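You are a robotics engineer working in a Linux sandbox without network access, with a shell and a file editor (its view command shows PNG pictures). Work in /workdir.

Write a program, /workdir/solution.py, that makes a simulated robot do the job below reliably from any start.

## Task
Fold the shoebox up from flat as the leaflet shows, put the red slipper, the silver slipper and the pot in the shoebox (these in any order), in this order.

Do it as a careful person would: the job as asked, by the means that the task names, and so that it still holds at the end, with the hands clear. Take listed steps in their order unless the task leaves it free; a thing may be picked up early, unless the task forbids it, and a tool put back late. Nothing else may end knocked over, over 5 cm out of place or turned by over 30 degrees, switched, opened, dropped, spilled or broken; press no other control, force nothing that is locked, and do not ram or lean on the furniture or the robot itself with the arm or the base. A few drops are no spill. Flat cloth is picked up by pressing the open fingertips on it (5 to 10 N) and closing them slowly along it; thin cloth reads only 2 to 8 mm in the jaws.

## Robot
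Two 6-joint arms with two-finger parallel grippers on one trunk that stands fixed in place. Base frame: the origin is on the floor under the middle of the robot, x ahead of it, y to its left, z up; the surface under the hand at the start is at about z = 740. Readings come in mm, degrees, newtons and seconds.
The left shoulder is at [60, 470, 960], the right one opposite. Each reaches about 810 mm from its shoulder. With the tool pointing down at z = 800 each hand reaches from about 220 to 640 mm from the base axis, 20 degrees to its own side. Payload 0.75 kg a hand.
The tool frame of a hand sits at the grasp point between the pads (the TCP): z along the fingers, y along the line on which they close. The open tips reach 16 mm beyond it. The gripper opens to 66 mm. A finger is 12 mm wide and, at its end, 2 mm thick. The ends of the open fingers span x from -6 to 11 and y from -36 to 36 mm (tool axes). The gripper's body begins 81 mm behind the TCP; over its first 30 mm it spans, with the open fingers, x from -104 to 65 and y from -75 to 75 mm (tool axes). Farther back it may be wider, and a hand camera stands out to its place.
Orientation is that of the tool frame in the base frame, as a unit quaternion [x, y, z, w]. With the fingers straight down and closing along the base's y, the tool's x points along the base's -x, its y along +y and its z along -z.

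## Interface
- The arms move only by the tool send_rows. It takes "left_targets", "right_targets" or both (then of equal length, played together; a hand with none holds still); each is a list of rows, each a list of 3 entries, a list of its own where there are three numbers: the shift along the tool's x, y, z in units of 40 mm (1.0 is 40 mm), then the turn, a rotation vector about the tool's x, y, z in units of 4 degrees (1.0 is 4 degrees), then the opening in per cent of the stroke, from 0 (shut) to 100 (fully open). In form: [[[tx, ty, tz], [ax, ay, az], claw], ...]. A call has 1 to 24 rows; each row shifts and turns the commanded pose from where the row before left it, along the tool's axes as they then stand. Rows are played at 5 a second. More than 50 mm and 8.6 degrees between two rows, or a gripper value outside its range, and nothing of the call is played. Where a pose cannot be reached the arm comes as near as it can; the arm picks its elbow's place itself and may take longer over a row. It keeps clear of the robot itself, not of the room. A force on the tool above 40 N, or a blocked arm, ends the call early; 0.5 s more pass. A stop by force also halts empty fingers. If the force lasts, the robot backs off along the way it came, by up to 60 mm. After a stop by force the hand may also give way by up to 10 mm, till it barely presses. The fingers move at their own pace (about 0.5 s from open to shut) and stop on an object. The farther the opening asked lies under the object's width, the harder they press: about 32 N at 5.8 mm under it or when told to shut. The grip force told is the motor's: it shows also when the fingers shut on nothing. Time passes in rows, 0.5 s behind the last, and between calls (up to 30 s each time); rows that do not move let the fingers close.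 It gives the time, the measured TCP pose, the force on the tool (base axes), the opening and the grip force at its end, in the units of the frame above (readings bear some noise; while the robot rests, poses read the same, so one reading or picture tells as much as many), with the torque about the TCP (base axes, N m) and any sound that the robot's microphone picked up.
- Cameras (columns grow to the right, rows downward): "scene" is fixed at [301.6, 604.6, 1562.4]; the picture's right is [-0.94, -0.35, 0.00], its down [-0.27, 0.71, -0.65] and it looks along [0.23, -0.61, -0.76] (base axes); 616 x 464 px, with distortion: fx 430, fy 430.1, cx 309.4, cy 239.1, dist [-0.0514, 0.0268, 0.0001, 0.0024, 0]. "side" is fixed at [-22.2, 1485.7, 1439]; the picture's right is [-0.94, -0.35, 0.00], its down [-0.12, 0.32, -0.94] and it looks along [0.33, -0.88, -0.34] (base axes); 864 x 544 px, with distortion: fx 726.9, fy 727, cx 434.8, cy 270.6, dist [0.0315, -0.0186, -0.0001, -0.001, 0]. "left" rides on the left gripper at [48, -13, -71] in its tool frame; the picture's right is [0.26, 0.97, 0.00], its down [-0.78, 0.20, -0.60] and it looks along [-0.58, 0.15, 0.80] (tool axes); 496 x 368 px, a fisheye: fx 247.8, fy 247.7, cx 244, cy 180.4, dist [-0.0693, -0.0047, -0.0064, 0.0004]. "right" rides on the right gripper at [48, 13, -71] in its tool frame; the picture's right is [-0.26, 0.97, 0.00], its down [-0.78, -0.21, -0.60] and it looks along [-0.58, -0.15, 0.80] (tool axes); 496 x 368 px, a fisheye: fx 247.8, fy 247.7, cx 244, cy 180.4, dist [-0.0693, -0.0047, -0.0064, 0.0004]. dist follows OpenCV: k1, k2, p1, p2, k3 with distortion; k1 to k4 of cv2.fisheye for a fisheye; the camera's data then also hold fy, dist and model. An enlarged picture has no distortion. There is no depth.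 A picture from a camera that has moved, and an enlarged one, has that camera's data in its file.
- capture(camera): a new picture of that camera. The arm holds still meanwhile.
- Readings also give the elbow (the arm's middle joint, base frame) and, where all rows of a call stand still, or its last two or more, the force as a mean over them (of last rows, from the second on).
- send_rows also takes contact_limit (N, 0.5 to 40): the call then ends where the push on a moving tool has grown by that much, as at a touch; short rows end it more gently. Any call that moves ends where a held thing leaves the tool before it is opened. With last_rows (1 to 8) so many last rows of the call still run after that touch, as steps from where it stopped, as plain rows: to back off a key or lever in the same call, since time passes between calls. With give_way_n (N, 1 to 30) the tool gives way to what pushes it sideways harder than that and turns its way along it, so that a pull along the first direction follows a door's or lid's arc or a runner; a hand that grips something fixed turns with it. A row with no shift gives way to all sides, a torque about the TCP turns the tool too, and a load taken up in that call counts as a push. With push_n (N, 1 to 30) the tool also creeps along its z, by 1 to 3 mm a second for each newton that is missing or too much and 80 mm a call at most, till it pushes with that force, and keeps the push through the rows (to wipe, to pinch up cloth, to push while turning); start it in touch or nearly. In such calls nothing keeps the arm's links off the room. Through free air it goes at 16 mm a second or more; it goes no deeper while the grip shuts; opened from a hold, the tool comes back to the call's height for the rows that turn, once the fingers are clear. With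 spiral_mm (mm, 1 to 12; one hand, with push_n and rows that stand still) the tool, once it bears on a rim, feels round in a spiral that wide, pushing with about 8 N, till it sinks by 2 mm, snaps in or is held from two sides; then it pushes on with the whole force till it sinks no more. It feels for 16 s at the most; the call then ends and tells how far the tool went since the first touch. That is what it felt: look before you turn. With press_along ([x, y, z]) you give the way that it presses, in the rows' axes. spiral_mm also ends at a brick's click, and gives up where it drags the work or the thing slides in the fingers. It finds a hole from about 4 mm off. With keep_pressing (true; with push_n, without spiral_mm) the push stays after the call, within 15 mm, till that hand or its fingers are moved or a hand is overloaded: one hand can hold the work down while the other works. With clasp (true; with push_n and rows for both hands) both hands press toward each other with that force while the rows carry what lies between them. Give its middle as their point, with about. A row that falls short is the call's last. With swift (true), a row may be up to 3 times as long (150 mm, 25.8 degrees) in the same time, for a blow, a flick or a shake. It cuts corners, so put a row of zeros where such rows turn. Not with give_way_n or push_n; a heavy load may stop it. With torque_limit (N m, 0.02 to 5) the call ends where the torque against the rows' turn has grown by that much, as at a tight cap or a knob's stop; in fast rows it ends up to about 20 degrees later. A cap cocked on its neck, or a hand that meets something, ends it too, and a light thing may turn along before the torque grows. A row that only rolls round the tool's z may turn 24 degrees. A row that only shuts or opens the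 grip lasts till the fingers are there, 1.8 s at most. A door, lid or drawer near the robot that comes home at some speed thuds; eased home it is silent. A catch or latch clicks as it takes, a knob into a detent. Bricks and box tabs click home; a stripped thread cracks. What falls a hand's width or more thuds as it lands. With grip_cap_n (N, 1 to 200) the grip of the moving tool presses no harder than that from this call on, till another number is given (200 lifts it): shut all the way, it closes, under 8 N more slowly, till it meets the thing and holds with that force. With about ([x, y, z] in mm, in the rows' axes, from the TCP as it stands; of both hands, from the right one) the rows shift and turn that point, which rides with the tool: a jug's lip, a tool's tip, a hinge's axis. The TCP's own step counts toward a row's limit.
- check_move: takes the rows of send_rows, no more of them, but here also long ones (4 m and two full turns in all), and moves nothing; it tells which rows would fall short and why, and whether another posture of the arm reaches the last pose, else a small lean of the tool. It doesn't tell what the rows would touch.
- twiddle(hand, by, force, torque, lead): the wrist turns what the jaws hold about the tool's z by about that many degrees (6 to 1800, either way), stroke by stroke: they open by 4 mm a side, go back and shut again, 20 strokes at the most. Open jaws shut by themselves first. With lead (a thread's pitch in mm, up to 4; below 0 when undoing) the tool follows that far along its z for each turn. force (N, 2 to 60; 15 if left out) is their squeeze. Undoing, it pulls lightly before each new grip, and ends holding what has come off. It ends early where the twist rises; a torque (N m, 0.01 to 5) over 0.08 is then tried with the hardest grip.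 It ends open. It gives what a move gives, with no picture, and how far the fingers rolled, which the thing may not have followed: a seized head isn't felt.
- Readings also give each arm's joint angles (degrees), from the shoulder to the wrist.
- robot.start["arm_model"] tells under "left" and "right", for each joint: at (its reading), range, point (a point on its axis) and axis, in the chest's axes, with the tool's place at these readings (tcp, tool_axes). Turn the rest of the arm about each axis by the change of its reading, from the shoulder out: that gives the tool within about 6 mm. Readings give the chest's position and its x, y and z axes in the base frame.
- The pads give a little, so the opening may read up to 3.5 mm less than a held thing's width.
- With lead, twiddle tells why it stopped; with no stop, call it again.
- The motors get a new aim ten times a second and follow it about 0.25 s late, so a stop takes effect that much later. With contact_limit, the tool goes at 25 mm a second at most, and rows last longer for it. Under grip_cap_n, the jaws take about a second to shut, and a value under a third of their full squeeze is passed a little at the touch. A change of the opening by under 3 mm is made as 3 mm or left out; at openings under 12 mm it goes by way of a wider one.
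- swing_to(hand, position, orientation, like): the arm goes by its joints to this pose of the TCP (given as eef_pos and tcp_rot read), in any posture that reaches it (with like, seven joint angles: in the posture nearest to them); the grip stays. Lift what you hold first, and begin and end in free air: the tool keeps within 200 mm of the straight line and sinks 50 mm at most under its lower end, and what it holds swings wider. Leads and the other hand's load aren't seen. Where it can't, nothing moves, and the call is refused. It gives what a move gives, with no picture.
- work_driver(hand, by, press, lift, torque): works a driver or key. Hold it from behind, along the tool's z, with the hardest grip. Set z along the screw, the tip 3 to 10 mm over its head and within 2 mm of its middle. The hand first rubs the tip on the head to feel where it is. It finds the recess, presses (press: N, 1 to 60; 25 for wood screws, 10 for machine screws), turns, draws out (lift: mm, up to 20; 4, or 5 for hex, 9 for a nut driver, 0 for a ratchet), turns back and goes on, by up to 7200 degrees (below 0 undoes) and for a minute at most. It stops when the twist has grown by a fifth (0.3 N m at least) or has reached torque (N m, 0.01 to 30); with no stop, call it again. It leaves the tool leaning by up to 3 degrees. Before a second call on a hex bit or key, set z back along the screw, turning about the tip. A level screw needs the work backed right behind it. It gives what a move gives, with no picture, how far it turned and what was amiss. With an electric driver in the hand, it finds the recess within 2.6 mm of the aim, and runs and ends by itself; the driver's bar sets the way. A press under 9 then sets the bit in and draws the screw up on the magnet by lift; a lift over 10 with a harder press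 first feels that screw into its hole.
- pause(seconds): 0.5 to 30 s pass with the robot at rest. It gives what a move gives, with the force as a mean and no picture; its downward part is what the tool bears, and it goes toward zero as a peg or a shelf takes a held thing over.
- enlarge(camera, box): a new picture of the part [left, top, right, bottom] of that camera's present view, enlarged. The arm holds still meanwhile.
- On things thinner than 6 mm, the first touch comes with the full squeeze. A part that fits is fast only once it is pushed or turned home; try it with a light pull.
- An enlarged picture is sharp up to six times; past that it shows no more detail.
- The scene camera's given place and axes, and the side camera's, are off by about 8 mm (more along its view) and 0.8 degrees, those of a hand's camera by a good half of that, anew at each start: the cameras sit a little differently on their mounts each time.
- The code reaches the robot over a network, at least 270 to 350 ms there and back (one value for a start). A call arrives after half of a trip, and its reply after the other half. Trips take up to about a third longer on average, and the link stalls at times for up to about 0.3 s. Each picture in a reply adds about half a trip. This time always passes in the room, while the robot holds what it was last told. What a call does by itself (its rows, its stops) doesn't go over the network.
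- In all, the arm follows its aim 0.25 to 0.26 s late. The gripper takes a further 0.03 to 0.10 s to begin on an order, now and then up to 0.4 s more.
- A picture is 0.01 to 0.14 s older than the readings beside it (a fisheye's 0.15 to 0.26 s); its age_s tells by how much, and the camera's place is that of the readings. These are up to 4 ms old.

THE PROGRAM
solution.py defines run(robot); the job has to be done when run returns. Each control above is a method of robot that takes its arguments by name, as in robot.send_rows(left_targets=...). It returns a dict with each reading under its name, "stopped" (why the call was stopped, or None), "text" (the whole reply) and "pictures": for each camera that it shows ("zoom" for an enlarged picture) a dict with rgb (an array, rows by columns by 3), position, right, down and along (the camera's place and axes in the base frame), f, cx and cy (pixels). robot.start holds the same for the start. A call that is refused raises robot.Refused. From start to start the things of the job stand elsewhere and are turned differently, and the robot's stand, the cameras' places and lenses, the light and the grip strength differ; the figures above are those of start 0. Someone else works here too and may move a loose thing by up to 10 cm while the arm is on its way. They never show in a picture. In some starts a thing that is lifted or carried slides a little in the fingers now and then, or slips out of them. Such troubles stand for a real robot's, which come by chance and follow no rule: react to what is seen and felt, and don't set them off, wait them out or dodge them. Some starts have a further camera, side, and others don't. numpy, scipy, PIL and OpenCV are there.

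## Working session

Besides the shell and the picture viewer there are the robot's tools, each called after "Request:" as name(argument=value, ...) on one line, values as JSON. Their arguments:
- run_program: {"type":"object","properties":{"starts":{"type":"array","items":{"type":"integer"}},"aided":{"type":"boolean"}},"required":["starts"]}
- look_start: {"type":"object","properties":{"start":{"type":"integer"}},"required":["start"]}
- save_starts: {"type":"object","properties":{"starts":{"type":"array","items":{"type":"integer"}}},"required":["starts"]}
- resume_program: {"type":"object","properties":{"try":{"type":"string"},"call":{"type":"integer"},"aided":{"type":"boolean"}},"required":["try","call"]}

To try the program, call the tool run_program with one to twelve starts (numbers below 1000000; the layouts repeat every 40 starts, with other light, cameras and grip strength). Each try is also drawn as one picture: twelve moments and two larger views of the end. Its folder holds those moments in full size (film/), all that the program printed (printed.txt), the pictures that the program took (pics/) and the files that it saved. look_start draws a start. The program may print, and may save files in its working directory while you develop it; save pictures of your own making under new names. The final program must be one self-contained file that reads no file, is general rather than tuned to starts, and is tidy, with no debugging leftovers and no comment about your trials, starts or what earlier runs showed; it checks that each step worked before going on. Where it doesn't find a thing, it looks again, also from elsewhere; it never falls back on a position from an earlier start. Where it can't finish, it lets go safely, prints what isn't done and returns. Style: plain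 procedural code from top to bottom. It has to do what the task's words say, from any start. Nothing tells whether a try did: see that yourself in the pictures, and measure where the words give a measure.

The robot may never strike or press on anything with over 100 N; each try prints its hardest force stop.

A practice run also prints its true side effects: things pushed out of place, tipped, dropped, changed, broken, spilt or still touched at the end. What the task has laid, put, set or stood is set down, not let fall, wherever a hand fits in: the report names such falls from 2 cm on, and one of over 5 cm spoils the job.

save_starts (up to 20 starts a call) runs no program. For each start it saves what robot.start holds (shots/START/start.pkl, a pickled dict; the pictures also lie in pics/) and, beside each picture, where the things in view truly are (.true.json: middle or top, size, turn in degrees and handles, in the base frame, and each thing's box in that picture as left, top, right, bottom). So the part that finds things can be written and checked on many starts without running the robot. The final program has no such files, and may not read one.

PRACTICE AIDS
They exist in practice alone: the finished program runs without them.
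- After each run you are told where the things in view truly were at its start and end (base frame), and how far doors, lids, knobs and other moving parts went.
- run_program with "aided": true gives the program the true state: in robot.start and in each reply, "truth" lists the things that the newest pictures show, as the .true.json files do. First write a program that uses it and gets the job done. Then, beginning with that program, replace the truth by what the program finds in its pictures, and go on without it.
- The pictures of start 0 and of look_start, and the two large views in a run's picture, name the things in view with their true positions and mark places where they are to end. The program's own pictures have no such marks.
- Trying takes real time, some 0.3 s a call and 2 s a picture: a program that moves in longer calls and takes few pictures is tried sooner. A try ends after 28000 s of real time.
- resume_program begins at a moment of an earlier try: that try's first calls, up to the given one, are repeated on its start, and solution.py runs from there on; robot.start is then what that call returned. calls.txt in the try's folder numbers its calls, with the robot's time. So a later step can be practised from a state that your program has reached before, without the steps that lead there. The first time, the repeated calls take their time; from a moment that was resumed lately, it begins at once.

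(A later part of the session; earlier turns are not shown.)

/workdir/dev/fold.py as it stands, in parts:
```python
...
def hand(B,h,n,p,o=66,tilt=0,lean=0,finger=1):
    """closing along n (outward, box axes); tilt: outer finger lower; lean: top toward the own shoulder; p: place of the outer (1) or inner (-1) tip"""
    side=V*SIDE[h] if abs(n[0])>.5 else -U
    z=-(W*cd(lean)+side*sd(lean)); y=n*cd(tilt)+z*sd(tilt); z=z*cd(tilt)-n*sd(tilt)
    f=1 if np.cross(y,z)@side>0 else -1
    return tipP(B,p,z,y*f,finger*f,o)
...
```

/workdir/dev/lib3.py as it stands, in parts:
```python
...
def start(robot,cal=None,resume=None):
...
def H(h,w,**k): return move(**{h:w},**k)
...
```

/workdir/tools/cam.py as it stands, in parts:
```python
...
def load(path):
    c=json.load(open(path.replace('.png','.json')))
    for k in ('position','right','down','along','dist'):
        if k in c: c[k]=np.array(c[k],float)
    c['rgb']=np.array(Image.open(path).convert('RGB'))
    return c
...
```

```bash
cd /workdir; cat dev/kin.py dev/lib0.py dev/lib1.py dev/lib2.py; cat tools/last.sh tools/mont.py tools/cam.py
```

```text
import numpy as np
from scipy.spatial.transform import Rotation as Rot
SIDE={'left':1.,'right':-1.}
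UP,BEND,FORE,HAND=305.85,np.radians(11.23),300.,199.8
def rx(a): c,s=np.cos(a),np.sin(a); return np.array([[1,0,0],[0,c,-s],[0,s,c]])
def ry(a): c,s=np.cos(a),np.sin(a); return np.array([[c,0,s],[0,1,0],[-s,0,c]])
def rz(a): c,s=np.cos(a),np.sin(a); return np.array([[c,-s,0],[s,c,0],[0,0,1]])
def six(q): return np.radians(np.delete(np.array(q,float),2))
def fk(h,q,parts=False):
    s=SIDE[h]; S=np.array([60,470*s,960.])
    A=rz(-s*q[0]); E=S+A@ry(q[1]+BEND)@[0,0,UP]
    B=A@ry(q[1]+q[2]); W=E+B@[0,0,FORE]
    R=B@rz(-s*q[3])@ry(q[4])@rz(-s*q[5])
    T=np.eye(4); T[:3,:3]=R; T[:3,3]=W+R[:,2]*HAND
    return (T,S,E,W) if parts else T
def ik(h,T,near=None):
    s=SIDE[h]; W=T[:3,3]-T[:3,2]*HAND-[60,470*s,960.]
    q0=-s*np.arctan2(W[1],W[0]); r=np.hypot(W[0],W[1]); d=np.hypot(r,W[2])
    c=(d*d-UP*UP-FORE*FORE)/(2*UP*FORE); e=np.arccos(np.clip(c,-1,1))
    q1=np.arctan2(r,W[2])-np.arctan2(FORE*np.sin(e),UP+FORE*np.cos(e))-BEND; q2=e+BEND
    M=(rz(-s*q0)@ry(q1+q2)).T@T[:3,:3]
    q4=np.arccos(np.clip(M[2,2],-1,1)); q3=-s*np.arctan2(M[1,2],M[0,2]); q5=-s*np.arctan2(M[2,1],-M[2,0])
    w=lambda a:(a+np.pi)%(2*np.pi)-np.pi
    a=np.array([q0,q1,q2,q3,q4,q5]); b=np.array([q0,q1,q2,w(q3+np.pi),-q4,w(q5+np.pi)])
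    if near is not None and np.abs(b-near).sum()<np.abs(a-near).sum(): return b
    return a
def reach(h,T):
    s=SIDE[h]; return np.linalg.norm(T[:3,3]-T[:3,2]*HAND-[60,470*s,960.])
def jac(h,q,p=(0,0,0)):
    T=fk(h,q); J=np.zeros((6,6)); a=T@np.r_[p,1]
    for j in range(6):
        U=fk(h,q+np.eye(6)[j]*1e-5); J[:3,j]=((U@np.r_[p,1])-a)[:3]/1e-5/1000; J[3:,j]=Rot.from_matrix(U[:3,:3]@T[:3,:3].T).as_rotvec()/1e-5
    return J
import numpy as np, pickle, sys, os
from scipy.spatial.transform import Rotation as Rot
np.set_printoptions(precision=1,suppress=True,linewidth=200)
LOG=open('log.txt','w'); REC=[]
def log(*a): print(*a,file=LOG,flush=True)
class G: pass
S=G()
def pose(r,h):
    T=np.eye(4); T[:3,:3]=Rot.from_quat(r[h+'_tcp_rot']).as_matrix(); T[:3,3]=r[h+'_eef_pos']; return T
def init(robot,cmd=None):
    S.robot=robot; S.r=robot.start
    S.cmd={h:pose(robot.start,h) for h in ('left','right')}
    S.grip={h:100. for h in ('left','right')}
    S.n=0
    if cmd:
        st=pickle.load(open(cmd[0]+'/rec.pkl','rb')); e=[x for x in st if x['n']==cmd[1]][0]
        S.cmd={h:T.copy() for h,T in e['cmd'].items()}; S.grip=dict(e['grip']); S.n=cmd[1]; REC.extend(x for x in st if x['n']<=cmd[1]); S.r=[x for x in REC if 'time' in x['r']][-1]['r']
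def call(name,**k):
    r=getattr(S.robot,name)(**k); S.n+=1
    if 'time' in r: S.r=r
    return r
def rec(name,r,tag=''):
    d={k:v for k,v in r.items() if k!='pictures'}
    REC.append(dict(n=S.n,name=name,tag=tag,r=d,cmd={h:T.copy() for h,T in S.cmd.items()},grip=dict(S.grip)))
    pickle.dump(REC,open('rec.pkl','wb'))
def steps(A,B,mm,deg):
    d=B[:3,3]-A[:3,3]; w=Rot.from_matrix(B[:3,:3]@A[:3,:3].T).as_rotvec()
    n=max(1,int(np.ceil(max(np.linalg.norm(d)/mm,np.degrees(np.linalg.norm(w))/deg)-1e-6)))
    out=[]
    for i in range(1,n+1):
        T=np.eye(4); T[:3,3]=A[:3,3]+d*i/n; T[:3,:3]=Rot.from_rotvec(w*i/n).as_matrix()@A[:3,:3]; out.append(T)
    return out
def row(A,B,g):
    D=np.linalg.inv(A)@B
    return [list(map(float,D[:3,3]/40)),list(map(float,np.degrees(Rot.from_matrix(D[:3,:3]).as_rotvec())/4)),float(g)]
def ang(t):
    n=t['name'][8:]; return ''.join(w[0] for w in n.split()).upper()
def tr(r):
    T={ang(t):t['now'] for t in r.get('truth',[]) if 'now' in t}
    b=[t for t in r.get('truth',[]) if t['name']=='shoebox']
    s=' '.join(f"{k}={T[k]:.0f}" for k in ('FW','BW','LFE','LBE','RFE','RBE','LOW','LWT','LIW','ROW','RWT','RIW') if k in T and abs(T[k])>0.4)
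    return (f"box{[int(x) for x in b[0]['centre']]} {b[0]['yaw']:.0f}/{b[0]['tilt']:.0f} " if b else '')+s
def status(r,hs,tag=''):
    s=f"#{S.n} {tag} t={r['time']:.0f}"
    for h in hs:
        M=pose(r,h); C=S.cmd[h]
        s+=f" {h[0].upper()}{M[:3,3]} c-m{C[:3,3]-M[:3,3]} a{np.degrees(Rot.from_matrix(C[:3,:3]@M[:3,:3].T).magnitude()):.1f} F{np.array(r.get(h+'_mean force',r[h+'_force']))} o{r[h+'_opening']:.0f}"
    log(s,tr(r),'STOP '+str(r['stopped']) if r['stopped'] else '')
def go(left=None,right=None,gl=None,gr=None,mm=30,deg=7,tag='',hold=0,**k):
    paths={}
    for h,w,g in (('left',left,gl),('right',right,gr)):
        if w is None and g is None: continue
        if g is not None: S.grip[h]=g
        if w is None: w=S.cmd[h]
        if isinstance(w,np.ndarray) and w.ndim==2: w=[w]
        p=[];A=S.cmd[h]
        for B in w: p+=steps(A,B,mm,deg); A=B
        paths[h]=p
    n=max(map(len,paths.values()))+hold
    for h in paths: paths[h]+=[paths[h][-1]]*(n-len(paths[h]))
    for i in range(0,n,24):
        a={}
        for h,p in paths.items():
            rows=[]
            for B in p[i:i+24]: rows.append(row(S.cmd[h],B,S.grip[h])); S.cmd[h]=B
            a[h+'_targets']=rows
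        r=call('send_rows',**a,**k); status(r,paths,tag)
        if r['stopped'] or k.get('push_n'):
            log('   ',r['text'].split('time:')[0].strip()[:400])
            for h in paths: S.cmd[h]=pose(r,h)
        rec('rows',r,tag)
        if r['stopped']: break
    return r
def cap(c):
    r=call('capture',camera=c); rec('cap',r); log(f'#{S.n} cap {c}',tr(r)); return r['pictures'][c]
def zoom(c,box):
    r=call('enlarge',camera=c,box=[int(b) for b in box]); rec('zoom',r); log(f'#{S.n} zoom {c}',tr(r)); return r['pictures']['zoom']
def zoom_at(c,P,w):
    sys.path.insert(0,'/workdir/tools'); from cam import proj
    pic=S.pics[c]; uv=proj(pic,np.array([P],float))[0]; d=np.linalg.norm(np.array(P)-pic['position']); s=w/2*pic['f']/d
    H,W=pic['rgb'].shape[:2]
    return zoom(c,[max(0,uv[0]-s),max(0,uv[1]-s*H/W),min(W,uv[0]+s),min(H,uv[1]+s*H/W)])
def P(p,z=(0,0,-1),y=(0,1,0)):
    z=np.array(z,float); z/=np.linalg.norm(z); y=np.array(y,float); y=y-z*(y@z); y/=np.linalg.norm(y)
    T=np.eye(4); T[:3,0]=np.cross(y,z); T[:3,1]=y; T[:3,2]=z; T[:3,3]=p; return T
def sh(T,d):
    T=T.copy(); T[:3,3]+=d; return T
from lib0 import *
from kin import *
from vis0 import delta
import sys; sys.path.insert(0,'/workdir/tools')
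CAL39={'left':np.array([0.06,-0.03,-0.15,-1.61,2.72,2.41, 3.18,-4.28,-1.32,-0.02,0.74,-0.1]),'right':np.array([-0.11,-0.19,0.31,-1.01,1.92,-0.32, 6.27,4.03,-0.37,-0.17,0.27,0.24])}
CAL39['left'][4]+=0.45; CAL39['left'][3]+=0.05
HS=('left','right')
def ftrue(h,q):
    x=S.cal[h]; C=np.eye(4); C[:3,3]=[400,0,740]
    return C@delta(np.r_[x[6:9],np.radians(x[9:12])])@np.linalg.inv(C)@fk(h,q+np.radians(x[:6]))
def itrue(h,T,near):
    x=S.cal[h]; C=np.eye(4); C[:3,3]=[400,0,740]
    return ik(h,np.linalg.inv(C@delta(np.r_[x[6:9],np.radians(x[9:12])])@np.linalg.inv(C))@T,near+np.radians(x[:6]))-np.radians(x[:6])
def qmeas(h): return ik(h,pose(S.r,h),six(S.r[h+'_joint angles']))*.5+six(S.r[h+'_joint angles'])*.5
def here(h): return ftrue(h,qmeas(h))
def lag(h,q,z):
    T,S_,E,W=fk(h,q,True); k=(np.hypot(*(W-S_)[:2])-310)/250
    hi=np.array([.13,1.0-.6*k,.5,.15,.05,.2]); lo=np.array([-.13,-.8-1.45*k,-.5,-.15,-.5,-.2])
    hi=np.radians(hi)+S.corr[h][1]; lo=np.radians(lo)+S.corr[h][0]
    return lo+(hi-lo)*(z+1)/2
def save():
    REC[-1]['st']=pickle.dumps({k:getattr(S,k) for k in ('cal','corr','z','qd','goal','cmd','grip')}); pickle.dump(REC,open('rec.pkl','wb'))
def start(robot,cal=None,resume=None):
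    init(robot,resume)
    if resume:
        e=[x for x in REC if 'st' in x][-1]
        for k,v in pickle.loads(e['st']).items(): setattr(S,k,v)
        from cam import load
        S.pics=pickle.load(open(resume[0]+'/pics.pkl','rb'))
    else:
        S.pics=robot.start['pictures']
        S.cal=cal or {h:np.zeros(12) for h in HS}; S.corr={h:np.zeros((2,6)) for h in HS}; S.z={h:np.zeros(6) for h in HS}; S.qd={}; S.goal={}
        for h in HS:
            T=P([300,380*SIDE[h],1000]); r=call('swing_to',hand=h,position=list(T[:3,3]),orientation=[0,1,0,0]); S.cmd[h]=T; rec('swing',r)
            S.qd[h]=qmeas(h); S.goal[h]=here(h)
        save()
    pickle.dump(S.pics,open('pics.pkl','wb'))
def box():
    t=[t for t in S.r['truth'] if t['name']=='shoebox'][0]; a=np.radians((t['yaw']+90+90)%180-90)
    B=np.eye(4); B[:3,:3]=rz(a); B[:3,3]=[t['centre'][0],t['centre'][1],740]; return B
def mv(left=None,right=None,gl=None,gr=None,mm=25,deg=6,tag='',hold=0,learn=False,quiet=False,**k):
    paths={}
    for h,w,g in (('left',left,gl),('right',right,gr)):
        if w is None and g is None: continue
        if g is not None: S.grip[h]=g
        if w is None: w=S.goal[h]
        if isinstance(w,np.ndarray) and w.ndim==2: w=[w]
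        p=[];A=S.goal[h]
        for B in w: p+=steps(A,B,mm,deg); A=B
        paths[h]=p; S.goal[h]=A
    n=max(map(len,paths.values()))+hold
    cmds={}
    for h,p in paths.items():
        p+=[p[-1]]*(n-len(p)); cmds[h]=[]
        for T in p:
            if reach(h,T)>612: log('FAR',h,reach(h,T))
            q=itrue(h,T,S.qd[h]); S.z[h]=np.clip(S.z[h]+(q-S.qd[h])/np.radians(.06),-1,1); S.qd[h]=q
            cmds[h].append(fk(h,q+lag(h,q,S.z[h])))
    out={h:[] for h in cmds}; last=dict(S.cmd)
    for i in range(n):
        m=max(len(steps(last[h],cmds[h][i],45,8)) for h in cmds)
        for h in cmds:
            A,B=last[h],cmds[h][i]; d=B[:3,3]-A[:3,3]; w=Rot.from_matrix(B[:3,:3]@A[:3,:3].T).as_rotvec()
            for j in range(1,m+1):
                T=np.eye(4); T[:3,3]=A[:3,3]+d*j/m; T[:3,:3]=Rot.from_rotvec(w*j/m).as_matrix()@A[:3,:3]; out[h].append(T)
            last[h]=B
    n=len(next(iter(out.values())))
    for i in range(0,n,24):
        a={}
        for h,p in out.items():
            rows=[]
            for B in p[i:i+24]: rows.append(row(S.cmd[h],B,S.grip[h])); S.cmd[h]=B
            a[h+'_targets']=rows
        r=call('send_rows',**a,**k); rec('rows',r,tag)
        far=[l for l in r['text'].split('\n') if 'out of reach' in l]
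        if far: log(far)
        if r['stopped'] or far:
            for h in out: S.cmd[h]=pose(r,h); S.qd[h]=qmeas(h); S.goal[h]=here(h)
            break
    s=f"#{S.n} {tag}"
    for h in out:
        M=here(h); e=M[:3,3]-S.goal[h][:3,3]
        s+=f" {h[0].upper()}err{e} F{np.array(r.get(h+'_mean force',r[h+'_force'])).round(0)} o{r[h+'_opening']:.0f}"
        if learn:
            d=S.qd[h]-qmeas(h)
            for j in range(6):
                if abs(S.z[h][j])>.99 and not r['stopped'] and not far: k_=int(S.z[h][j]>0); S.corr[h][k_,j]=np.clip(S.corr[h][k_,j]+.5*np.clip(d[j],-.006,.006),-.01,.01)
    if not quiet or r['stopped']: log(s,tr(r),'STOP '+str(r['stopped']) if r['stopped'] else '')
    save(); return r
def settle(*hs,tol=1.2,n=3):
    for i in range(n):
        bad=[h for h in hs if np.linalg.norm(here(h)[:3,3]-S.goal[h][:3,3])>tol]
        if not bad: break
        for h in bad: S.qd[h]=qmeas(h)
        mv(**{h:S.goal[h] for h in bad},learn=True,tag='settle',quiet=True)
    log(f'#{S.n} settled',*[here(h)[:3,3]-S.goal[h][:3,3] for h in hs])
def tipP(B,p,z,y,finger=0,open_=66):
    """tool pose whose fingertip (finger=+1/-1 side of tool y, 0 middle) is at p; all in box axes"""
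    T=P([0,0,0],z,y); T[:3,3]=np.array(p,float)-T[:3,:3]@[0,finger*open_/2,16]; return B@T
def tip(h,B,finger=0):
    return (np.linalg.inv(B)@here(h)@[0,finger*S.r[h+'_opening']/2,16,1])[:3]
def sd(a): return np.sin(np.radians(a))
def cd(a): return np.cos(np.radians(a))
def variant():
    import fcntl
    with open('/workdir/dev/ctr','a+') as f:
        fcntl.flock(f,fcntl.LOCK_EX); f.seek(0); n=len(f.read()); f.write('x')
    log('VARIANT',n); return n
def now(n): return [t for t in S.r['truth'] if 'now' in t and ang(t)==n][0]['now']
def g(h,x): return {'gl' if h=='left' else 'gr':x}
def tipzoom(h,finger,w=70):
    from cam import proj
    c=S.pics[h]; T0=pose(S.robot.start,h) if not hasattr(S,'T0') else S.T0[h]
    uv=proj(c,np.array([(T0@[0,finger*S.r[h+'_opening']/2,14,1])[:3]]))[0]
    return zoom(h,[uv[0]-w/2,uv[1]-w*.37,uv[0]+w/2,uv[1]+w*.37])
from lib1 import *
import lib1
OTHER={'left':'right','right':'left'}
def box():
    T={ang(t):t for t in S.r['truth'] if 'pivot' in t}
    b=[t for t in S.r['truth'] if t['name']=='shoebox'][0]; a0=np.radians((b['yaw']+90+90)%180-90)
    M={'FW':(-76,0),'BW':(76,0),'LOW':(0,105.7),'ROW':(0,-105.7)}
    p=[(0,0)]+[M[k] for k in M if k in T]; q=[b['centre'][:2]]+[T[k]['pivot'][:2] for k in M if k in T]
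    p=np.array(p,float); q=np.array(q,float); pc,qc=p.mean(0),q.mean(0); z=((q-qc)@[1,1j])*np.conj((p-pc)@[1,1j]); a=np.angle(z.sum()+8000*np.exp(1j*a0))
    B=np.eye(4); B[:3,:3]=rz(a); B[:2,3]=qc-rz(a)[:2,:2]@pc; B[2,3]=740; return B
def now(n):
    for e in [dict(r=S.r)]+REC[::-1]:
        for t in e['r'].get('truth',[]):
            if 'now' in t and ang(t)==n: return t['now']
def move(left=None,right=None,mm=25,deg=6,tag='',hold=0,learn=False,quiet=False,**k):
    """waypoints: T, (T,opening) or a list of them"""
    paths={}
    for h,w in (('left',left),('right',right)):
        if w is None: continue
        if not isinstance(w,list): w=[w]
        p=[];A=S.goal[h]; o=S.grip[h]*.66
        for x in w:
            B,o1=x if isinstance(x,tuple) else (x,o)
            if B is None: B=A
            st=steps(A,B,mm,deg); p+=[(T,o+(o1-o)*(i+1)/len(st)) for i,T in enumerate(st)]; A=B; o=o1
        paths[h]=p; S.goal[h]=A; S.grip[h]=o/.66
    n=max(map(len,paths.values()))+hold
    cmds={}
    for h,p in paths.items():
        p+=[p[-1]]*(n-len(p)); cmds[h]=[]; far=max(reach(h,T) for T,o in p)
        if far>590: log('FAR',h,round(far))
        for T,o in p:
            q=itrue(h,T,S.qd[h]); S.z[h]=np.clip(S.z[h]+(q-S.qd[h])/np.radians(.06),-1,1); S.qd[h]=q
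            cmds[h].append((fk(h,q+lag(h,q,S.z[h])),o))
    out={h:[] for h in cmds}; last=dict(S.cmd)
    for i in range(n):
        m=max(len(steps(last[h],cmds[h][i][0],45,8)) for h in cmds)
        for h in cmds:
            A,(B,o)=last[h],cmds[h][i]; d=B[:3,3]-A[:3,3]; w=Rot.from_matrix(B[:3,:3]@A[:3,:3].T).as_rotvec()
            for j in range(1,m+1):
                T=np.eye(4); T[:3,3]=A[:3,3]+d*j/m; T[:3,:3]=Rot.from_rotvec(w*j/m).as_matrix()@A[:3,:3]; out[h].append((T,o))
            last[h]=B
    n=len(next(iter(out.values())))
    for i in range(0,n,24):
        a={}
        for h,p in out.items():
            rows=[]
            for B,o in p[i:i+24]: rows.append(row(S.cmd[h],B,np.clip(o/.66,0,100))); S.cmd[h]=B
            a[h+'_targets']=rows
        r=call('send_rows',**a,**k); rec('rows',r,tag)
        far=[l for l in r['text'].split('\n') if 'out of reach' in l]
        if far: log(far)
        if r['stopped'] or far:
            for h in out: S.cmd[h]=pose(r,h); S.qd[h]=qmeas(h); S.goal[h]=here(h)
            break
    s=f"#{S.n} {tag}"
    for h in out:
        M=here(h); e=M[:3,3]-S.goal[h][:3,3]
        s+=f" {h[0].upper()}{e.round(0)} F{np.array(r.get(h+'_mean force',r[h+'_force'])).round(0)} o{r[h+'_opening']:.0f}"
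    if not quiet or r['stopped']: log(s.replace('. ',' ').replace('.]',']'),tr(r).replace('box','').replace(', 741',''),'STOP '+str(r['stopped'])[:90] if r['stopped'] else '',r.get('sound',''))
    save(); return r
def H(h,w,**k): return move(**{h:w},**k)
DOWN=[0,0,-1]
def travel(h,T,o=66,z=130):
    A=S.goal[h]; up=lambda T:sh(T,[0,0,max(0,756+z-T[2,3])])
    H(h,[up(A),(up(T),o)],mm=40,deg=8,quiet=True)
def park(h): travel(h,P([300,340*SIDE[h],950],y=[SIDE[h],0,0]))
def pinP(h,B,u,v,z,lean=12):
    s=SIDE[h]; return tipP(B,[u,v,z],[0,-s*sd(lean),-cd(lean)],[-s,0,0],0)
def pin(h,u,v,o=10,lean=12):
    B=box(); travel(h,pinP(h,B,u,v,70,lean),o); H(h,pinP(h,B,u,v,25,lean),mm=15,quiet=True); H(h,pinP(h,B,u,v,-2,lean),mm=5,tag='pin')
def unpin(h): H(h,sh(S.goal[h],[0,0,90]),mm=15,quiet=True)
def drag(h,x,y):
    pin(h,0,SIDE[h]*40,60,0); d=np.r_[[x,y]-box()[:2,3],0]
    H(h,sh(S.goal[h],d),mm=8,tag='drag'); unpin(h)
def flip(h,n,hinge,along,y,name,top=48,span=57.2):
    """n: outward unit vector in box axes; hinge: its distance from the middle; along: offset vector"""
    n=np.array(n,float); f=-np.sign(n@y); bias=-1.0
    B=box(); a=now(name); d0=hinge+span+2.5-66
    def L(t,d,z,o): return tipP(B,n*d+along+[0,0,z],n*sd(t)+[0,0,-cd(t)],y,f,o)
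    def rep(): log('      ',[round(float(tip(h,box(),k)@n),1) for k in (f,-f)],S.r[h+'_opening'],S.r[h+'_finger_force'],'A',now(name))
    travel(h,L(bias,d0,45,66)); H(h,L(bias,d0,14,66),mm=6,quiet=True,grip_cap_n=20); settle(h)
    H(h,L(bias,d0,-3,66),mm=3,tag='touch'); rep()
    H(h,(None,59),hold=3,tag='close'); rep()
    o=S.r[h+'_opening']; d=d0+(66-o)/2
    H(h,L(2,d-4,-7,o),mm=1.5,deg=1,tag='load'); rep()
    H(h,[(None,50)]+[L(t,d-4-t*.12,-7,o) for t in (10,20)],deg=2,grip_cap_n=7,tag='roll'); rep()
    ok=S.r[h+'_opening']>52; t=20
    if ok: t=top; H(h,[L(x,d-4-x*.12,-7,o) for x in np.linspace(28,top,4)],deg=3,tag='roll'); rep()
    d=d-2-t*.12
    H(h,(L(t,d,-1,o),66),hold=2,grip_cap_n=200,quiet=True)
    H(h,[L(t,d-3,8,66),L(t/2,d-3,12,66),L(0,d-3,15,66),L(0,d-3,70,66)],tag='up')
def arc(h,su,v,name,top):
    s=SIDE[h]; y=np.array([s,0,0]); f=su*s
    B=box(); a=now(name)
    def L(d,z): return tipP(B,[su*(76-d),v,z],DOWN,y,f,66)
    def W(t):
        if t<84:
            res=np.interp(t,[a,a+30,84],[57*sd(a)-2,16,15]); return L(-57*cd(t)+.1*res-sd(t)+2,1+57*sd(t)-res)
        return L(-42*cd(t)-sd(t)+2,1+42*sd(t)-cd(t))
    travel(h,L(-57*cd(a)-5,70)); H(h,L(-57*cd(a)-5,4),mm=10,quiet=True); settle(h)
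    for t0,t1 in ((a,60),(60,120),(120,top)): H(h,[W(x) for x in np.linspace(t0,t1,8)],mm=8,tag=f'arc{t1:.0f}')
    H(h,[W(x) for x in np.linspace(top,85,6)]+[sh(W(85),[0,0,40])],mm=12,tag='back')
def ear(h,su,top=150):
    s=SIDE[h]; y=np.array([s,0,0]); f=-su*s; B=box(); r=48
    def W(p,z=28):
        u=76-r*sd(p); v=103.4+r*cd(p)
        u+=np.interp(p,[0,60,90,180],[-13,-10,0,-1])*-1*(p<90)-1*(p>=90); v+=np.interp(p,[0,30,90,120,150],[0,11,12,9,6])
        o=np.interp(p,[0,20,70],[20,20,66]) if p<115 else min(66,78.5-u+np.interp(p,[115,135],[20,0]))
        return (tipP(B,[su*u,s*v,z],DOWN,y,f,o),o)
    T=sh(W(0)[0],B[:3,0]*su*12)
    travel(h,T,20); H(h,T,mm=15,quiet=True)
    for t0,t1 in ((0,60),(60,110),(110,top)): H(h,[W(x) for x in np.linspace(t0,t1,7)],mm=10,tag=f'ear{t1:.0f}',hold=1)
    H(h,[W(x) for x in np.linspace(top,75,6)]+[W(75,80)],mm=14,tag='back')
#!/bin/bash
cd /workdir; d=$(ls -d runs/* | tail -1); echo $d; tail -n ${1:-200} $d/log.txt | awk '/^      /{gsub(/ +/," "); printf "%s",$0; next} {gsub(/ +/," "); printf "\n%s",$0}' | grep -v '^$'
import sys, numpy as np
from PIL import Image, ImageDraw
def mont(files, out, cols=4, w=None, labels=None):
    ims=[Image.open(f).convert('RGB') if isinstance(f,str) else Image.fromarray(f) for f in files]
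    if w: ims=[i.resize((w,int(i.height*w/i.width)),Image.LANCZOS) for i in ims]
    W=max(i.width for i in ims);H=max(i.height for i in ims)
    rows=(len(ims)+cols-1)//cols
    M=Image.new('RGB',(W*cols,H*rows))
    for k,i in enumerate(ims):
        M.paste(i,((k%cols)*W,(k//cols)*H))
        d=ImageDraw.Draw(M); t=labels[k] if labels else (files[k][-28:] if isinstance(files[k],str) else str(k))
        d.rectangle([(k%cols)*W,(k//cols)*H,(k%cols)*W+6*len(t)+4,(k//cols)*H+12],fill=(0,0,0))
        d.text(((k%cols)*W+2,(k//cols)*H),t,fill=(255,255,0))
    M.save(out)
if __name__=='__main__':
    mont(sys.argv[4:],sys.argv[1],int(sys.argv[2]),int(sys.argv[3]) or None)
import numpy as np, cv2, json, pickle
from PIL import Image
def load(path):
    c=json.load(open(path.replace('.png','.json')))
    for k in ('position','right','down','along','dist'):
        if k in c: c[k]=np.array(c[k],float)
    c['rgb']=np.array(Image.open(path).convert('RGB'))
    return c
def proj(c,P):
    P=np.asarray(P,float); d=P-c['position']
    x,y,z=d@c['right'],d@c['down'],d@c['along']
    m=c.get('model'); fy=c.get('fy',c['f'])
    if m=='fisheye':
        r=np.hypot(x,y)+1e-9; t=np.arctan2(r,z); k=c['dist']; t2=t*t
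        s=t*(1+t2*(k[0]+t2*(k[1]+t2*(k[2]+t2*k[3]))))/r
        a,b=x*s,y*s; bad=t>1.35
    else:
        a,b=x/z,y/z; bad=(z<=0)
        if m=='radial':
            k1,k2,p1,p2,k3=c['dist']; r2=a*a+b*b; g=1+r2*(k1+r2*(k2+r2*k3)); bad|=r2>1.5
            a,b=a*g+2*p1*a*b+p2*(r2+2*a*a), b*g+p1*(r2+2*b*b)+2*p2*a*b
    o=np.stack([c['f']*a+c['cx'],fy*b+c['cy']],-1); o[bad]=-1e4
    return o
def top(c,x0=50,x1=900,y0=-600,y1=500,z=741,s=2.):
    X,Y=np.meshgrid(np.arange(x1,x0,-s),np.arange(y1,y0,-s),indexing='ij')
    uv=proj(c,np.stack([X,Y,np.full_like(X,z)],-1)).astype(np.float32)
    return cv2.remap(c['rgb'],uv[...,0],uv[...,1],cv2.INTER_LINEAR)
def truth(s):
    T={}
    for c in ['scene','left','right','side']:
        for t in json.load(open(f'/workdir/shots/{s}/pics/000_{c}.true.json'))['things']: T[t['name']]=t
    return T
```

```bash
cd /workdir; tools/last.sh 60; ls runs/028_start39 runs/028_start39/pics runs/028_start39/film; cat dev/vis0.py; cat tools/calfit.py
```

```text
runs/028_start39
FAR left 595
#97 arc60 L[ 5 -0 4] F[12 -8 -2] o42 [391, 44] -88/0 FW=81 BW=57 RFE=-5 
#98 arc90 L[4 0 4] F[10 -7 -3] o42 [391, 44] -88/0 FW=81 BW=86 LFE=-5 RFE=-5 
#99 arc130 L[ 4 -0 4] F[10 -6 -4] o8 [391, 44] -88/0 FW=81 BW=121 LFE=-5 RFE=-5 
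#100 arc150 L[ 4 -1 5] F[ 0 2 10] o11 [391, 44] -88/0 FW=81 BW=137 LFE=-5 RFE=-5 
#101 press L[ 3 -1 4] F[ 1 -1 13] o11 [391, 44] -88/0 FW=81 BW=138 LFE=-5 LBE=-1 RFE=-5 RBE=-1 
#102 back L[-0 1 -1] F[-1 1 -4] o43 [391, 44] -88/0 FW=81 BW=76 LFE=-5 LBE=-1 RFE=-5 RBE=-1 
#109 pin R[2 1 4] F[-0 -1 18] o4 [392, 45] -88/0 FW=81 BW=76 LFE=-5 LBE=-1 RFE=-5 RBE=-1 
#113 pinch L[ 1 1 -1] F[ 2 -2 4] o2 [392, 45] -88/0 FW=85 BW=76 LFE=-2 RFE=-5 RBE=-1 
#114 ear80 L[-1 -0 -1] F[-4 6 0] o1 [392, 45] -88/0 FW=89 BW=76 LFE=80 LBE=-1 RFE=-5 RBE=-1 
#115 ear157 L[12 8 -0] F[13 0 -6] o1 [395, 48] -91/0 FW=88 BW=76 LFE=145 RFE=-5 RBE=-1 
#116 back L[ 1 -1 -1] F[ 0 1 -6] o20 [394, 47] -90/0 FW=81 BW=76 LFE=80 LBE=-1 RFE=-5 RBE=-1 
#120 pinch L[-0 1 -1] F[ 0 -0 7] o2 [394, 47] -90/0 FW=81 BW=82 LBE=-6 RFE=-5 RBE=-1 
#121 ear80 L[-0 -1 0] F[-7 6 1] o1 [395, 47] -90/0 BW=90 LFE=80 LBE=80 RFE=-5 RBE=-1 
#122 ear157 L[-0 -0 -0] F[-7 5 0] o1 [395, 47] -90/0 FW=81 BW=90 LFE=80 LBE=155 RFE=-5 RBE=-1 
#123 back L[1 1 0] F[-0 2 -4] o20 [395, 48] -90/0 FW=81 BW=76 LFE=80 LBE=82 RFE=-5 RBE=-1  0.0 z-0.2 o56 A0.0/0.3/-0.1; -0.3 z1.1 o54 A0.4/0.3/-0.1; -0.1 z1.2 o54 A0.5/0.3/-0.0; -0.1 z1.5 o54 A0.7/0.3/-0.0; -0.3 z2.7 o54 A1.2/0.3/-0.0; 1.8 z4.0 o66 A0.7/0.3/-0.0;
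# 0.0 z-0.5 o48 A0.6/0.3/-0.0; -0.2 z0.4 o48 A0.8/0.3/-0.0; -4.9 z21.4 o49 A-0.0/11.3/12.2;
#141 raise L[1 1 1] F[-3 4 -4] o47 [396, 47] -91/0 BW=76 LFE=80 LBE=82 RFE=-5 RBE=-1 LOW=4 LWT=39 LIW=16 
#142 raise L[ 0 2 -0] F[-6 8 2] o47 [396, 47] -91/0 BW=76 LFE=80 LBE=82 RFE=-5 RBE=-1 LOW=6 LWT=86 LIW=14 
#143 raise L[ 0 -1 -1] F[-6 8 2] o47 [396, 47] -91/0 FW=81 BW=76 LFE=80 LBE=82 RFE=-5 RBE=-1 LWT=60 LIW=3 
#144 back L[ 1 -2 0] F[-0 0 -5] o47 [396, 47] -91/0 FW=81 BW=76 LFE=80 LBE=82 RFE=-5 RBE=-1 LWT=45 LIW=1 
#147 pre L[0 1 0] F[0 0 4] o50 [396, 47] -91/0 FW=81 BW=76 LBE=82 RFE=-5 RBE=-1 LWT=45 LIW=1 
#148 roll(150, 68) L[-0 1 -2] F[-6 3 2] o50 [396, 47] -91/0 BW=76 LFE=80 LBE=82 RFE=-5 RBE=-1 LWT=52 LIW=2 
#149 roll(105, 68) L[-0 1 -3] F[-6 5 3] o50 [396, 47] -91/0 BW=76 LFE=80 LBE=82 RFE=-5 RBE=-1 LOW=3 LWT=100 LIW=8 
#150 roll(65, 66) L[ 0 2 -2] F[-6 6 3] o50 [396, 47] -91/0 BW=76 LFE=85 LBE=85 RFE=-5 RBE=-1 LOW=6 LWT=132 LIW=11 
#151 roll(68, 38) L[-2 -0 -1] F[-7 6 1] o40 [396, 47] -91/0 BW=76 LFE=79 LBE=82 RFE=-5 RBE=-1 LWT=67 LIW=3 
#152 roll(82, 22) L[-0 -3 3] F[-7 6 7] o26 [396, 47] -91/0 BW=76 LFE=79 LBE=82 RFE=-5 RBE=-1 LWT=67 LIW=3 
#153 roll(94, 18) L[-0 -1 1] F[-8 7 5] o13 [396, 47] -91/0 BW=76 LFE=83 LBE=85 RFE=-5 RBE=-1 LWT=67 LIW=3 
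#154 squeeze L[-0 -2 1] F[-6 5 5] o0 [396, 47] -91/0 BW=75 LFE=89 LBE=92 RFE=-5 RBE=-1 LWT=67 LIW=3 
#155 open L[-1 -1 -1] F[-6 6 2] o20 [396, 47] -91/0 BW=75 LFE=80 LBE=82 RFE=-5 RBE=-1 LWT=67 LIW=3 
#156 up L[-1 -1 -1] F[-1 1 -5] o20 [396, 47] -91/0 FW=78 BW=75 LFE=79 LBE=82 RFE=-5 RBE=-1 LIW=3 
#157 cap scene box[396, 47, 741] -91/0 FW=78 BW=75 LFE=79 LBE=82 RBE=-1 LWT=67 LIW=3
#158 cap left box[396, 47, 741] -91/0 FW=78 BW=75 LFE=79 LBE=82 RFE=-5 RBE=-1 LIW=3
runs/028_start39:
calls.txt
film
film.png
log.txt
pics
pics.pkl
printed.txt
rec.pkl
solution.py

runs/028_start39/film:
00_253s.png
01_267s.png
02_281s.png
03_299s.png
04_316s.png
05_333s.png
06_351s.png
07_370s.png
08_392s.png
09_412s.png
10_412s.png
11_413s.png

runs/028_start39/pics:
196_scene.json
196_scene.png
197_left.json
197_left.png
import numpy as np, cv2, sys
sys.path.insert(0,'/workdir/tools')
from cam import proj
from scipy.spatial.transform import Rotation as Rot
from scipy.ndimage import map_coordinates
Q=[(133.2,0),(133.2,103.4),(131.7,104.5),(128.5,152),(116,174.3),(82,174.3),(78.3,170.5),(78.3,163),(74.5,163),(71,223),(0,223)]
def outline():
    q=np.array(Q,float); h=np.r_[q,(q*[-1,1])[::-1][1:]]; return np.r_[h,(h*[1,-1])[::-1][1:]]
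def samples(step=4):
    o=outline(); Pp=[];N=[]
    for a,b in zip(o[:-1],o[1:]):
        L=np.linalg.norm(b-a)
        if L<9: continue
        n=int(L/step); t=(b-a)/L
        for s in np.linspace(2.5,L-2.5,n):
            p=a+t*s
            if abs(p[1])>222 and 24<abs(p[0])<57: continue
            Pp.append([*p,0.9]); N.append([t[1],-t[0],0])
    return np.array(Pp),np.array(N)
SP,SN=samples()
def pink(rgb):
    f=rgb.astype(np.float32)+8
    return cv2.GaussianBlur(np.log(f[...,2]/f[...,1]),(0,0),.7), cv2.GaussianBlur(f.mean(2),(0,0),.7)
def camT(c):
    T=np.eye(4); T[:3,:3]=Rot.from_matrix(np.array([c['right'],c['down'],c['along']]).T).as_matrix(); T[:3,3]=c['position']; return T
def withT(c,T):
    d=dict(c); d['right'],d['down'],d['along'],d['position']=T[:3,0],T[:3,1],T[:3,2],T[:3,3]; return d
def delta(x):
    T=np.eye(4); T[:3,:3]=Rot.from_rotvec(x[3:]).as_matrix(); T[:3,3]=x[:3]; return T
def fit(c,B,radii=(28,20,12,8,5,3,3),prior=(30,.1)):
    pk,br=pink(c['rgb']); T0=camT(c); x=np.zeros(6); H,W=pk.shape
    Pw=SP@B[:3,:3].T+B[:3,3]; Nw=SN@B[:3,:3].T; Tw=np.cross([0,0,1],Nw)
    f=lambda x,P=Pw:proj(withT(c,T0@delta(x)),P)
    dark=0.35*np.percentile(br,80)
    for R in radii:
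        uv=f(x); t=f(x,Pw+Tw)-uv; n=np.c_[t[:,1],-t[:,0]]; n/=np.linalg.norm(n,axis=1)[:,None]+1e-9; n*=np.sign(((f(x,Pw+Nw)-uv)*n).sum(1))[:,None]
        s=np.arange(-R-3,R+3.01,.5); X=uv[:,None]+n[:,None]*s[None,:,None]
        a=map_coordinates(pk,[X[...,1],X[...,0]],order=1,cval=np.nan); b=map_coordinates(br,[X[...,1],X[...,0]],order=1,cval=0)
        g=(a[:,:-6]-a[:,6:]); g[(b[:,:-6]<dark)|(b[:,6:]<dark)|np.isnan(g)]=0
        k=g.argmax(1); m=g.max(1); ok=(m>max(.06,.4*np.percentile(m,85)))&(k>0)&(k<g.shape[1]-1)
        i=np.arange(len(k)); kk=np.clip(k,1,g.shape[1]-2); den=g[i,kk-1]-2*g[i,kk]+g[i,kk+1]
        d=s[3:-3][kk]+.5*np.where(den<0,(g[i,kk-1]-g[i,kk+1])/(2*den-1e-9),0)
        tgt=uv+n*d[:,None]
        for it in range(4):
            u0=f(x); r=((u0-tgt)*n).sum(1)[ok]
            J=np.stack([((f(x+np.eye(6)[j]*e)-u0)*n).sum(1)[ok]/e for j,e in enumerate([.1]*3+[1e-3]*3)],1)
            w=1/(1+(r/max(.6,R/4))**2); L=np.diag([1/prior[0]**2]*3+[1/prior[1]**2]*3)*max(1,R/2)**2
            x-=np.linalg.solve(J.T@(J*w[:,None])+L,J.T@(w*r)+L@x)
    cov=np.linalg.inv(J.T@(J*w[:,None])+L)
    return T0@delta(x),int((np.abs(r)<1).sum()),float(np.sqrt(np.mean(r[np.abs(r)<2]**2))) if len(r) else 9,cov
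def draw(c,T,B,s=2):
    im=cv2.resize(c['rgb'],None,fx=s,fy=s,interpolation=cv2.INTER_CUBIC)
    for TT,col in ((camT(c),(0,0,255)),(T,(0,255,0))):
        for u in proj(withT(c,TT),SP@B[:3,:3].T+B[:3,3]): cv2.circle(im,(int((u[0]+.5)*s),int((u[1]+.5)*s)),1,col,-1)
    return im
def boxT(x,y,a):
    B=np.eye(4); B[:3,:3]=Rot.from_euler('z',a,degrees=True).as_matrix(); B[:3,3]=[x,y,740.9]; return B
import sys,pickle; sys.path[:0]=['/workdir/dev','/workdir/tools']
from kin import *; from vis0 import *
from scipy.optimize import least_squares
np.set_printoptions(precision=2,suppress=True,linewidth=200)
out=pickle.load(open('/workdir/view/pnp.pkl','rb'))
def grav(h,q):
    def U(q):
        T,S,E,W=fk(h,q,True); return (0.8*(S[2]+E[2])/2+0.7*(E[2]+W[2])/2+0.9*(W[2]+T[2,2]*80-T[2,0]*8))*9.81e-3
    return -np.array([(U(q+np.eye(6)[j]*1e-4)-U(q))/1e-4 for j in range(6)])
for key,D in out.items():
    h=key[1]; X=D[0][3]; G=[grav(h,d[0]) for d in D]
    for name,mask in (('off+cam',[1]*12+[0]*18),('+sag',[1]*18+[0]*12),('+sag+play',[1]*24+[0]*6),('+base',[1]*18+[0]*6+[1]*6),('all',[1]*30)):
        mask=np.array(mask)
        def pred(x,d,g):
            x=x*mask
            dq=np.radians(x[:6]+x[12:18]*g+x[18:24]*np.tanh(g/.03))
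            Tm=d[1]@np.linalg.inv(fk(h,d[0]))@fk(h,d[0]+dq) if 0 else fk(h,d[0]+dq)@np.linalg.inv(fk(h,d[0]))@d[1]
            C=np.eye(4); C[:3,3]=[400,0,740]
            return C@delta(np.r_[x[24:27],np.radians(x[27:30])])@np.linalg.inv(C)@Tm@delta(np.r_[x[6:9],np.radians(x[9:12])])@X
        def err(x):
            o=[]
            for d,g in zip(D,G):
                E=np.linalg.inv(d[2])@pred(x,d,g); tip=np.linalg.inv(X)@[0,0,16,1]
                o.append(np.r_[d[2][:3,:3]@((E@tip)[:3]-tip[:3]),np.degrees(Rot.from_matrix(E[:3,:3]).as_rotvec())])
            return np.array(o)
        pr=np.array([2]*6+[4]*3+[.6]*3+[1]*6+[1]*6+[3]*3+[.5]*3)
        s=least_squares(lambda x:np.r_[(err(x)/[.7,.7,.7,.2,.2,.2]).ravel(),x/pr],np.zeros(30),loss='soft_l1'); x=s.x
        print(key,name,'rms',np.sqrt((err(x)**2).mean(0)),'' if name not in('+sag','all') else f'\n     off{x[:6]} cam{x[6:12]} sag{x[12:18]} play{x[18:24]} base{x[24:]}')
```

View /workdir/start0/pics/000_scene.png

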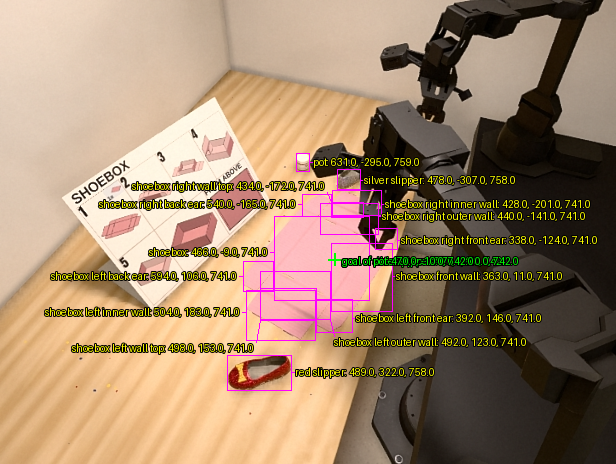

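```bash
cd /workdir; python tools/mont.py view/m.png 2 700 runs/028_start39/pics/196_scene.png runs/028_start39/pics/197_left.png runs/028_start39/film/10_412s.png runs/028_start39/film/11_413s.png
```

```text
(no output)
```

View /workdir/view/m.png

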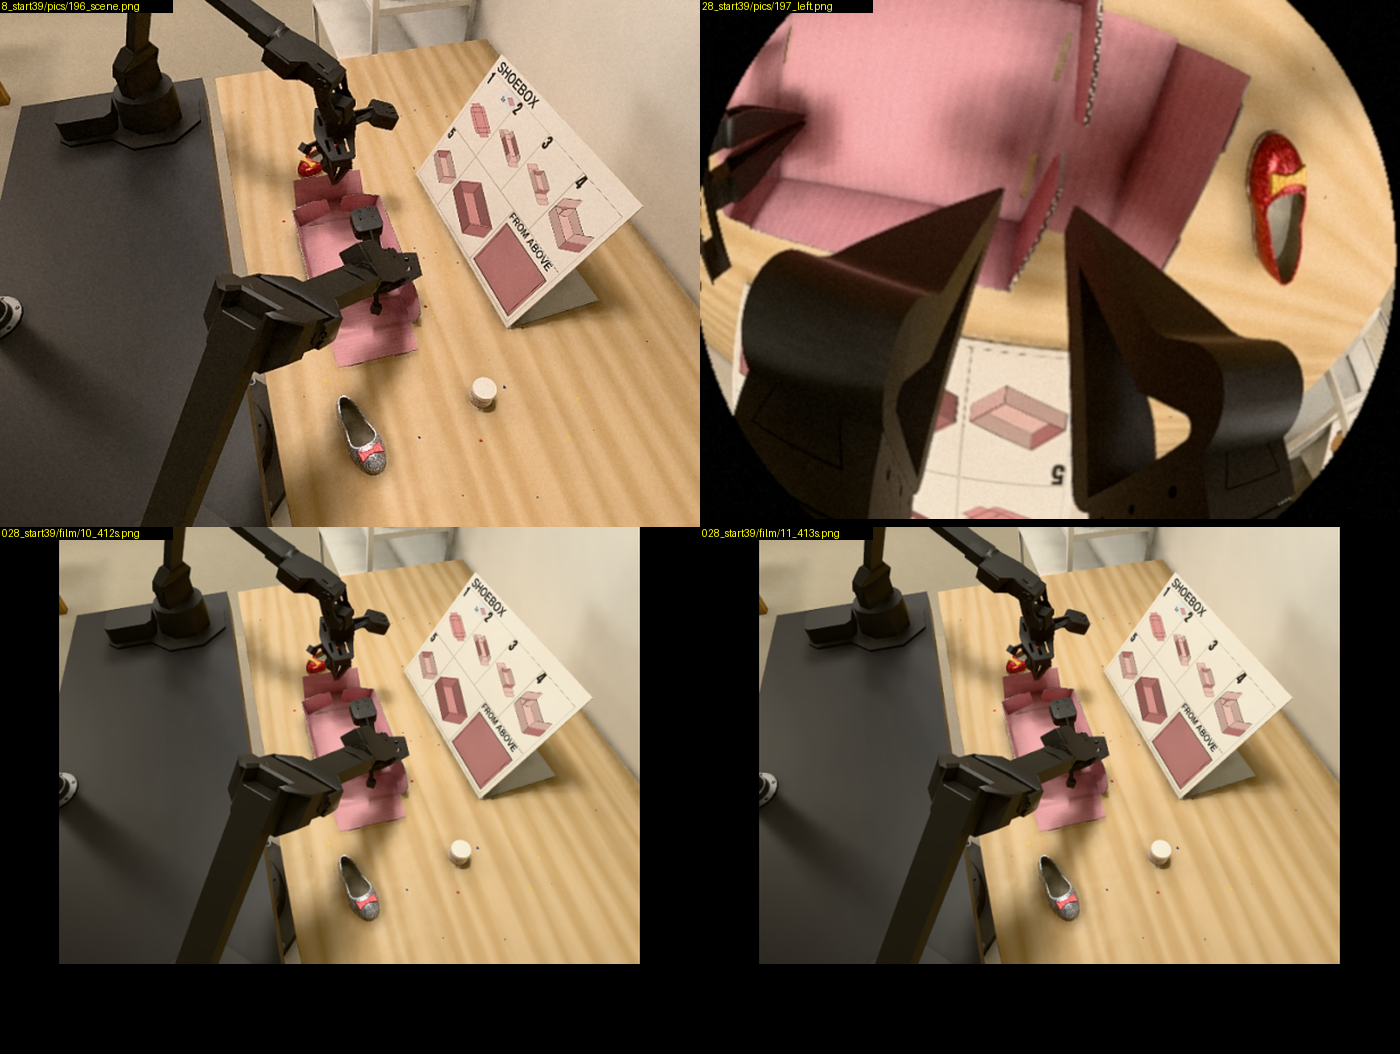

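```bash
cd /workdir; sed -n 120,145p runs/028_start39/calls.txt | cut -c1-100; python - <<'E'
import pickle
R=pickle.load(open('/workdir/runs/028_start39/rec.pkl','rb'))
for e in R:
    if 120<e['n']<145: print(e['n'],e['name'],e['tag'],round(e['r'].get('time',0),1),e['r'].get('left_opening'),'st' in e)
E
cat >> dev/fold.py <<'E'
def raise_end(h,top=88):
    s=SIDE[h]; n=V*s; B=box(); o=max(20,S.r[h+'_opening']-2)
    def L(t):
        z=np.interp(t,[30,45,60,84],[25,30,33,35]); d=59*cd(t)-.1*(59*sd(t)-z); oo=np.interp(t,[30,90],[o,12])
        return (hand(B,h,n,n*(164+d)+W*z,oo),oo)
    H(h,[L(x) for x in np.linspace(35,84,7)],mm=8,tag='stand',grip_cap_n=200)
    def C(t,o=0): return (hand(B,h,n,n*(107+57*cd(t))+W*(35+57*sd(t)),0),o)
    H(h,C(0),hold=2,tag='pinch')
    for t0,t1 in ((0,30),(30,60),(60,top)): H(h,[C(x) for x in np.linspace(t0,t1,4)],mm=6,tag=f'carry{t1}')
    H(h,[C(x) for x in np.linspace(top,50,4)]+[(None,30),(None,30),sh(C(50)[0],[0,0,45])],mm=10,tag='free')
def roll(h):
    s=SIDE[h]; n=V*s; B=box()
    def L(a,b):
        d=np.subtract(b,a); o=np.hypot(*d); return (hand(B,h,n,n*a[0]+W*a[1],o,np.degrees(np.arctan2(-d[1],d[0])),finger=-1),o)
    H(h,[L((175,135),(220,95)),L((175,72),(220,32))],mm=20,tag='pre')
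    for a,b in (((135,70),(180,30)),((97,70),(142,30)),((75,72),(120,36)),((60,68),(107.5,40)),((62,50),(107.5,34)),((70,30),(107.5,24)),((82,18),(107.5,17)),((94,16),(107.5,16))):
        H(h,L(a,b),mm=6,deg=3,tag=f'roll{a}')
    H(h,(None,0),hold=3,tag='squeeze'); H(h,(None,20),hold=2,tag='open'); H(h,sh(S.goal[h],[0,0,100]),mm=12,tag='up')
E
cat > solution.py <<'E'
import sys,time; sys.path.insert(0,'/workdir/dev')
from fold import *
def run(robot):
    start(robot,resume=('/workdir/runs/028_start39',140))
    raise_end('left'); cap('scene'); roll('left')
    cap('scene'); cap('left')
E
```

```text
120 316.4 s send_rows
121 320.6 s send_rows
122 324.9 s send_rows
123 330.1 s send_rows
124 331.6 s send_rows
125 333.2 s swing_to
126 335.5 s send_rows
127 338.2 s send_rows
128 344.9 s send_rows
129 346.4 s send_rows
130 349.5 s send_rows
131 351.0 s send_rows
132 352.5 s send_rows
133 354.0 s send_rows
134 355.5 s send_rows
135 356.6 s send_rows
136 359.3 s send_rows
137 365.9 s send_rows
138 367.0 s send_rows
139 370.1 s send_rows
140 374.2 s send_rows
141 376.7 s send_rows
142 379.6 s send_rows
143 382.7 s send_rows
144 386.0 s send_rows
145 387.6 s send_rows
121 rows ear80 320.6 0.9 True
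122 rows ear157 324.9 0.9 True
123 rows back 330.1 19.9 True
124 rows  331.6 65.4 True
125 swing  333.2 65.4 True
126 rows  335.5 65.4 True
127 rows  338.2 65.4 True
128 rows  344.9 55.7 True
129 rows  346.4 53.4 True
130 rows  349.5 54.0 True
131 rows  351.0 53.8 True
132 rows  352.5 53.8 True
133 rows  354.0 53.8 True
134 rows  355.5 65.7 True
135 rows  356.6 65.7 True
136 rows  359.3 65.9 True
137 rows  365.9 48.1 True
138 rows  367.0 48.3 True
139 rows  370.1 48.5 True
140 rows  374.2 48.6 True
141 rows raise 376.7 47.1 True
142 rows raise 379.6 46.9 True
143 rows raise 382.7 46.7 True
144 rows back 386.0 46.7 True
```

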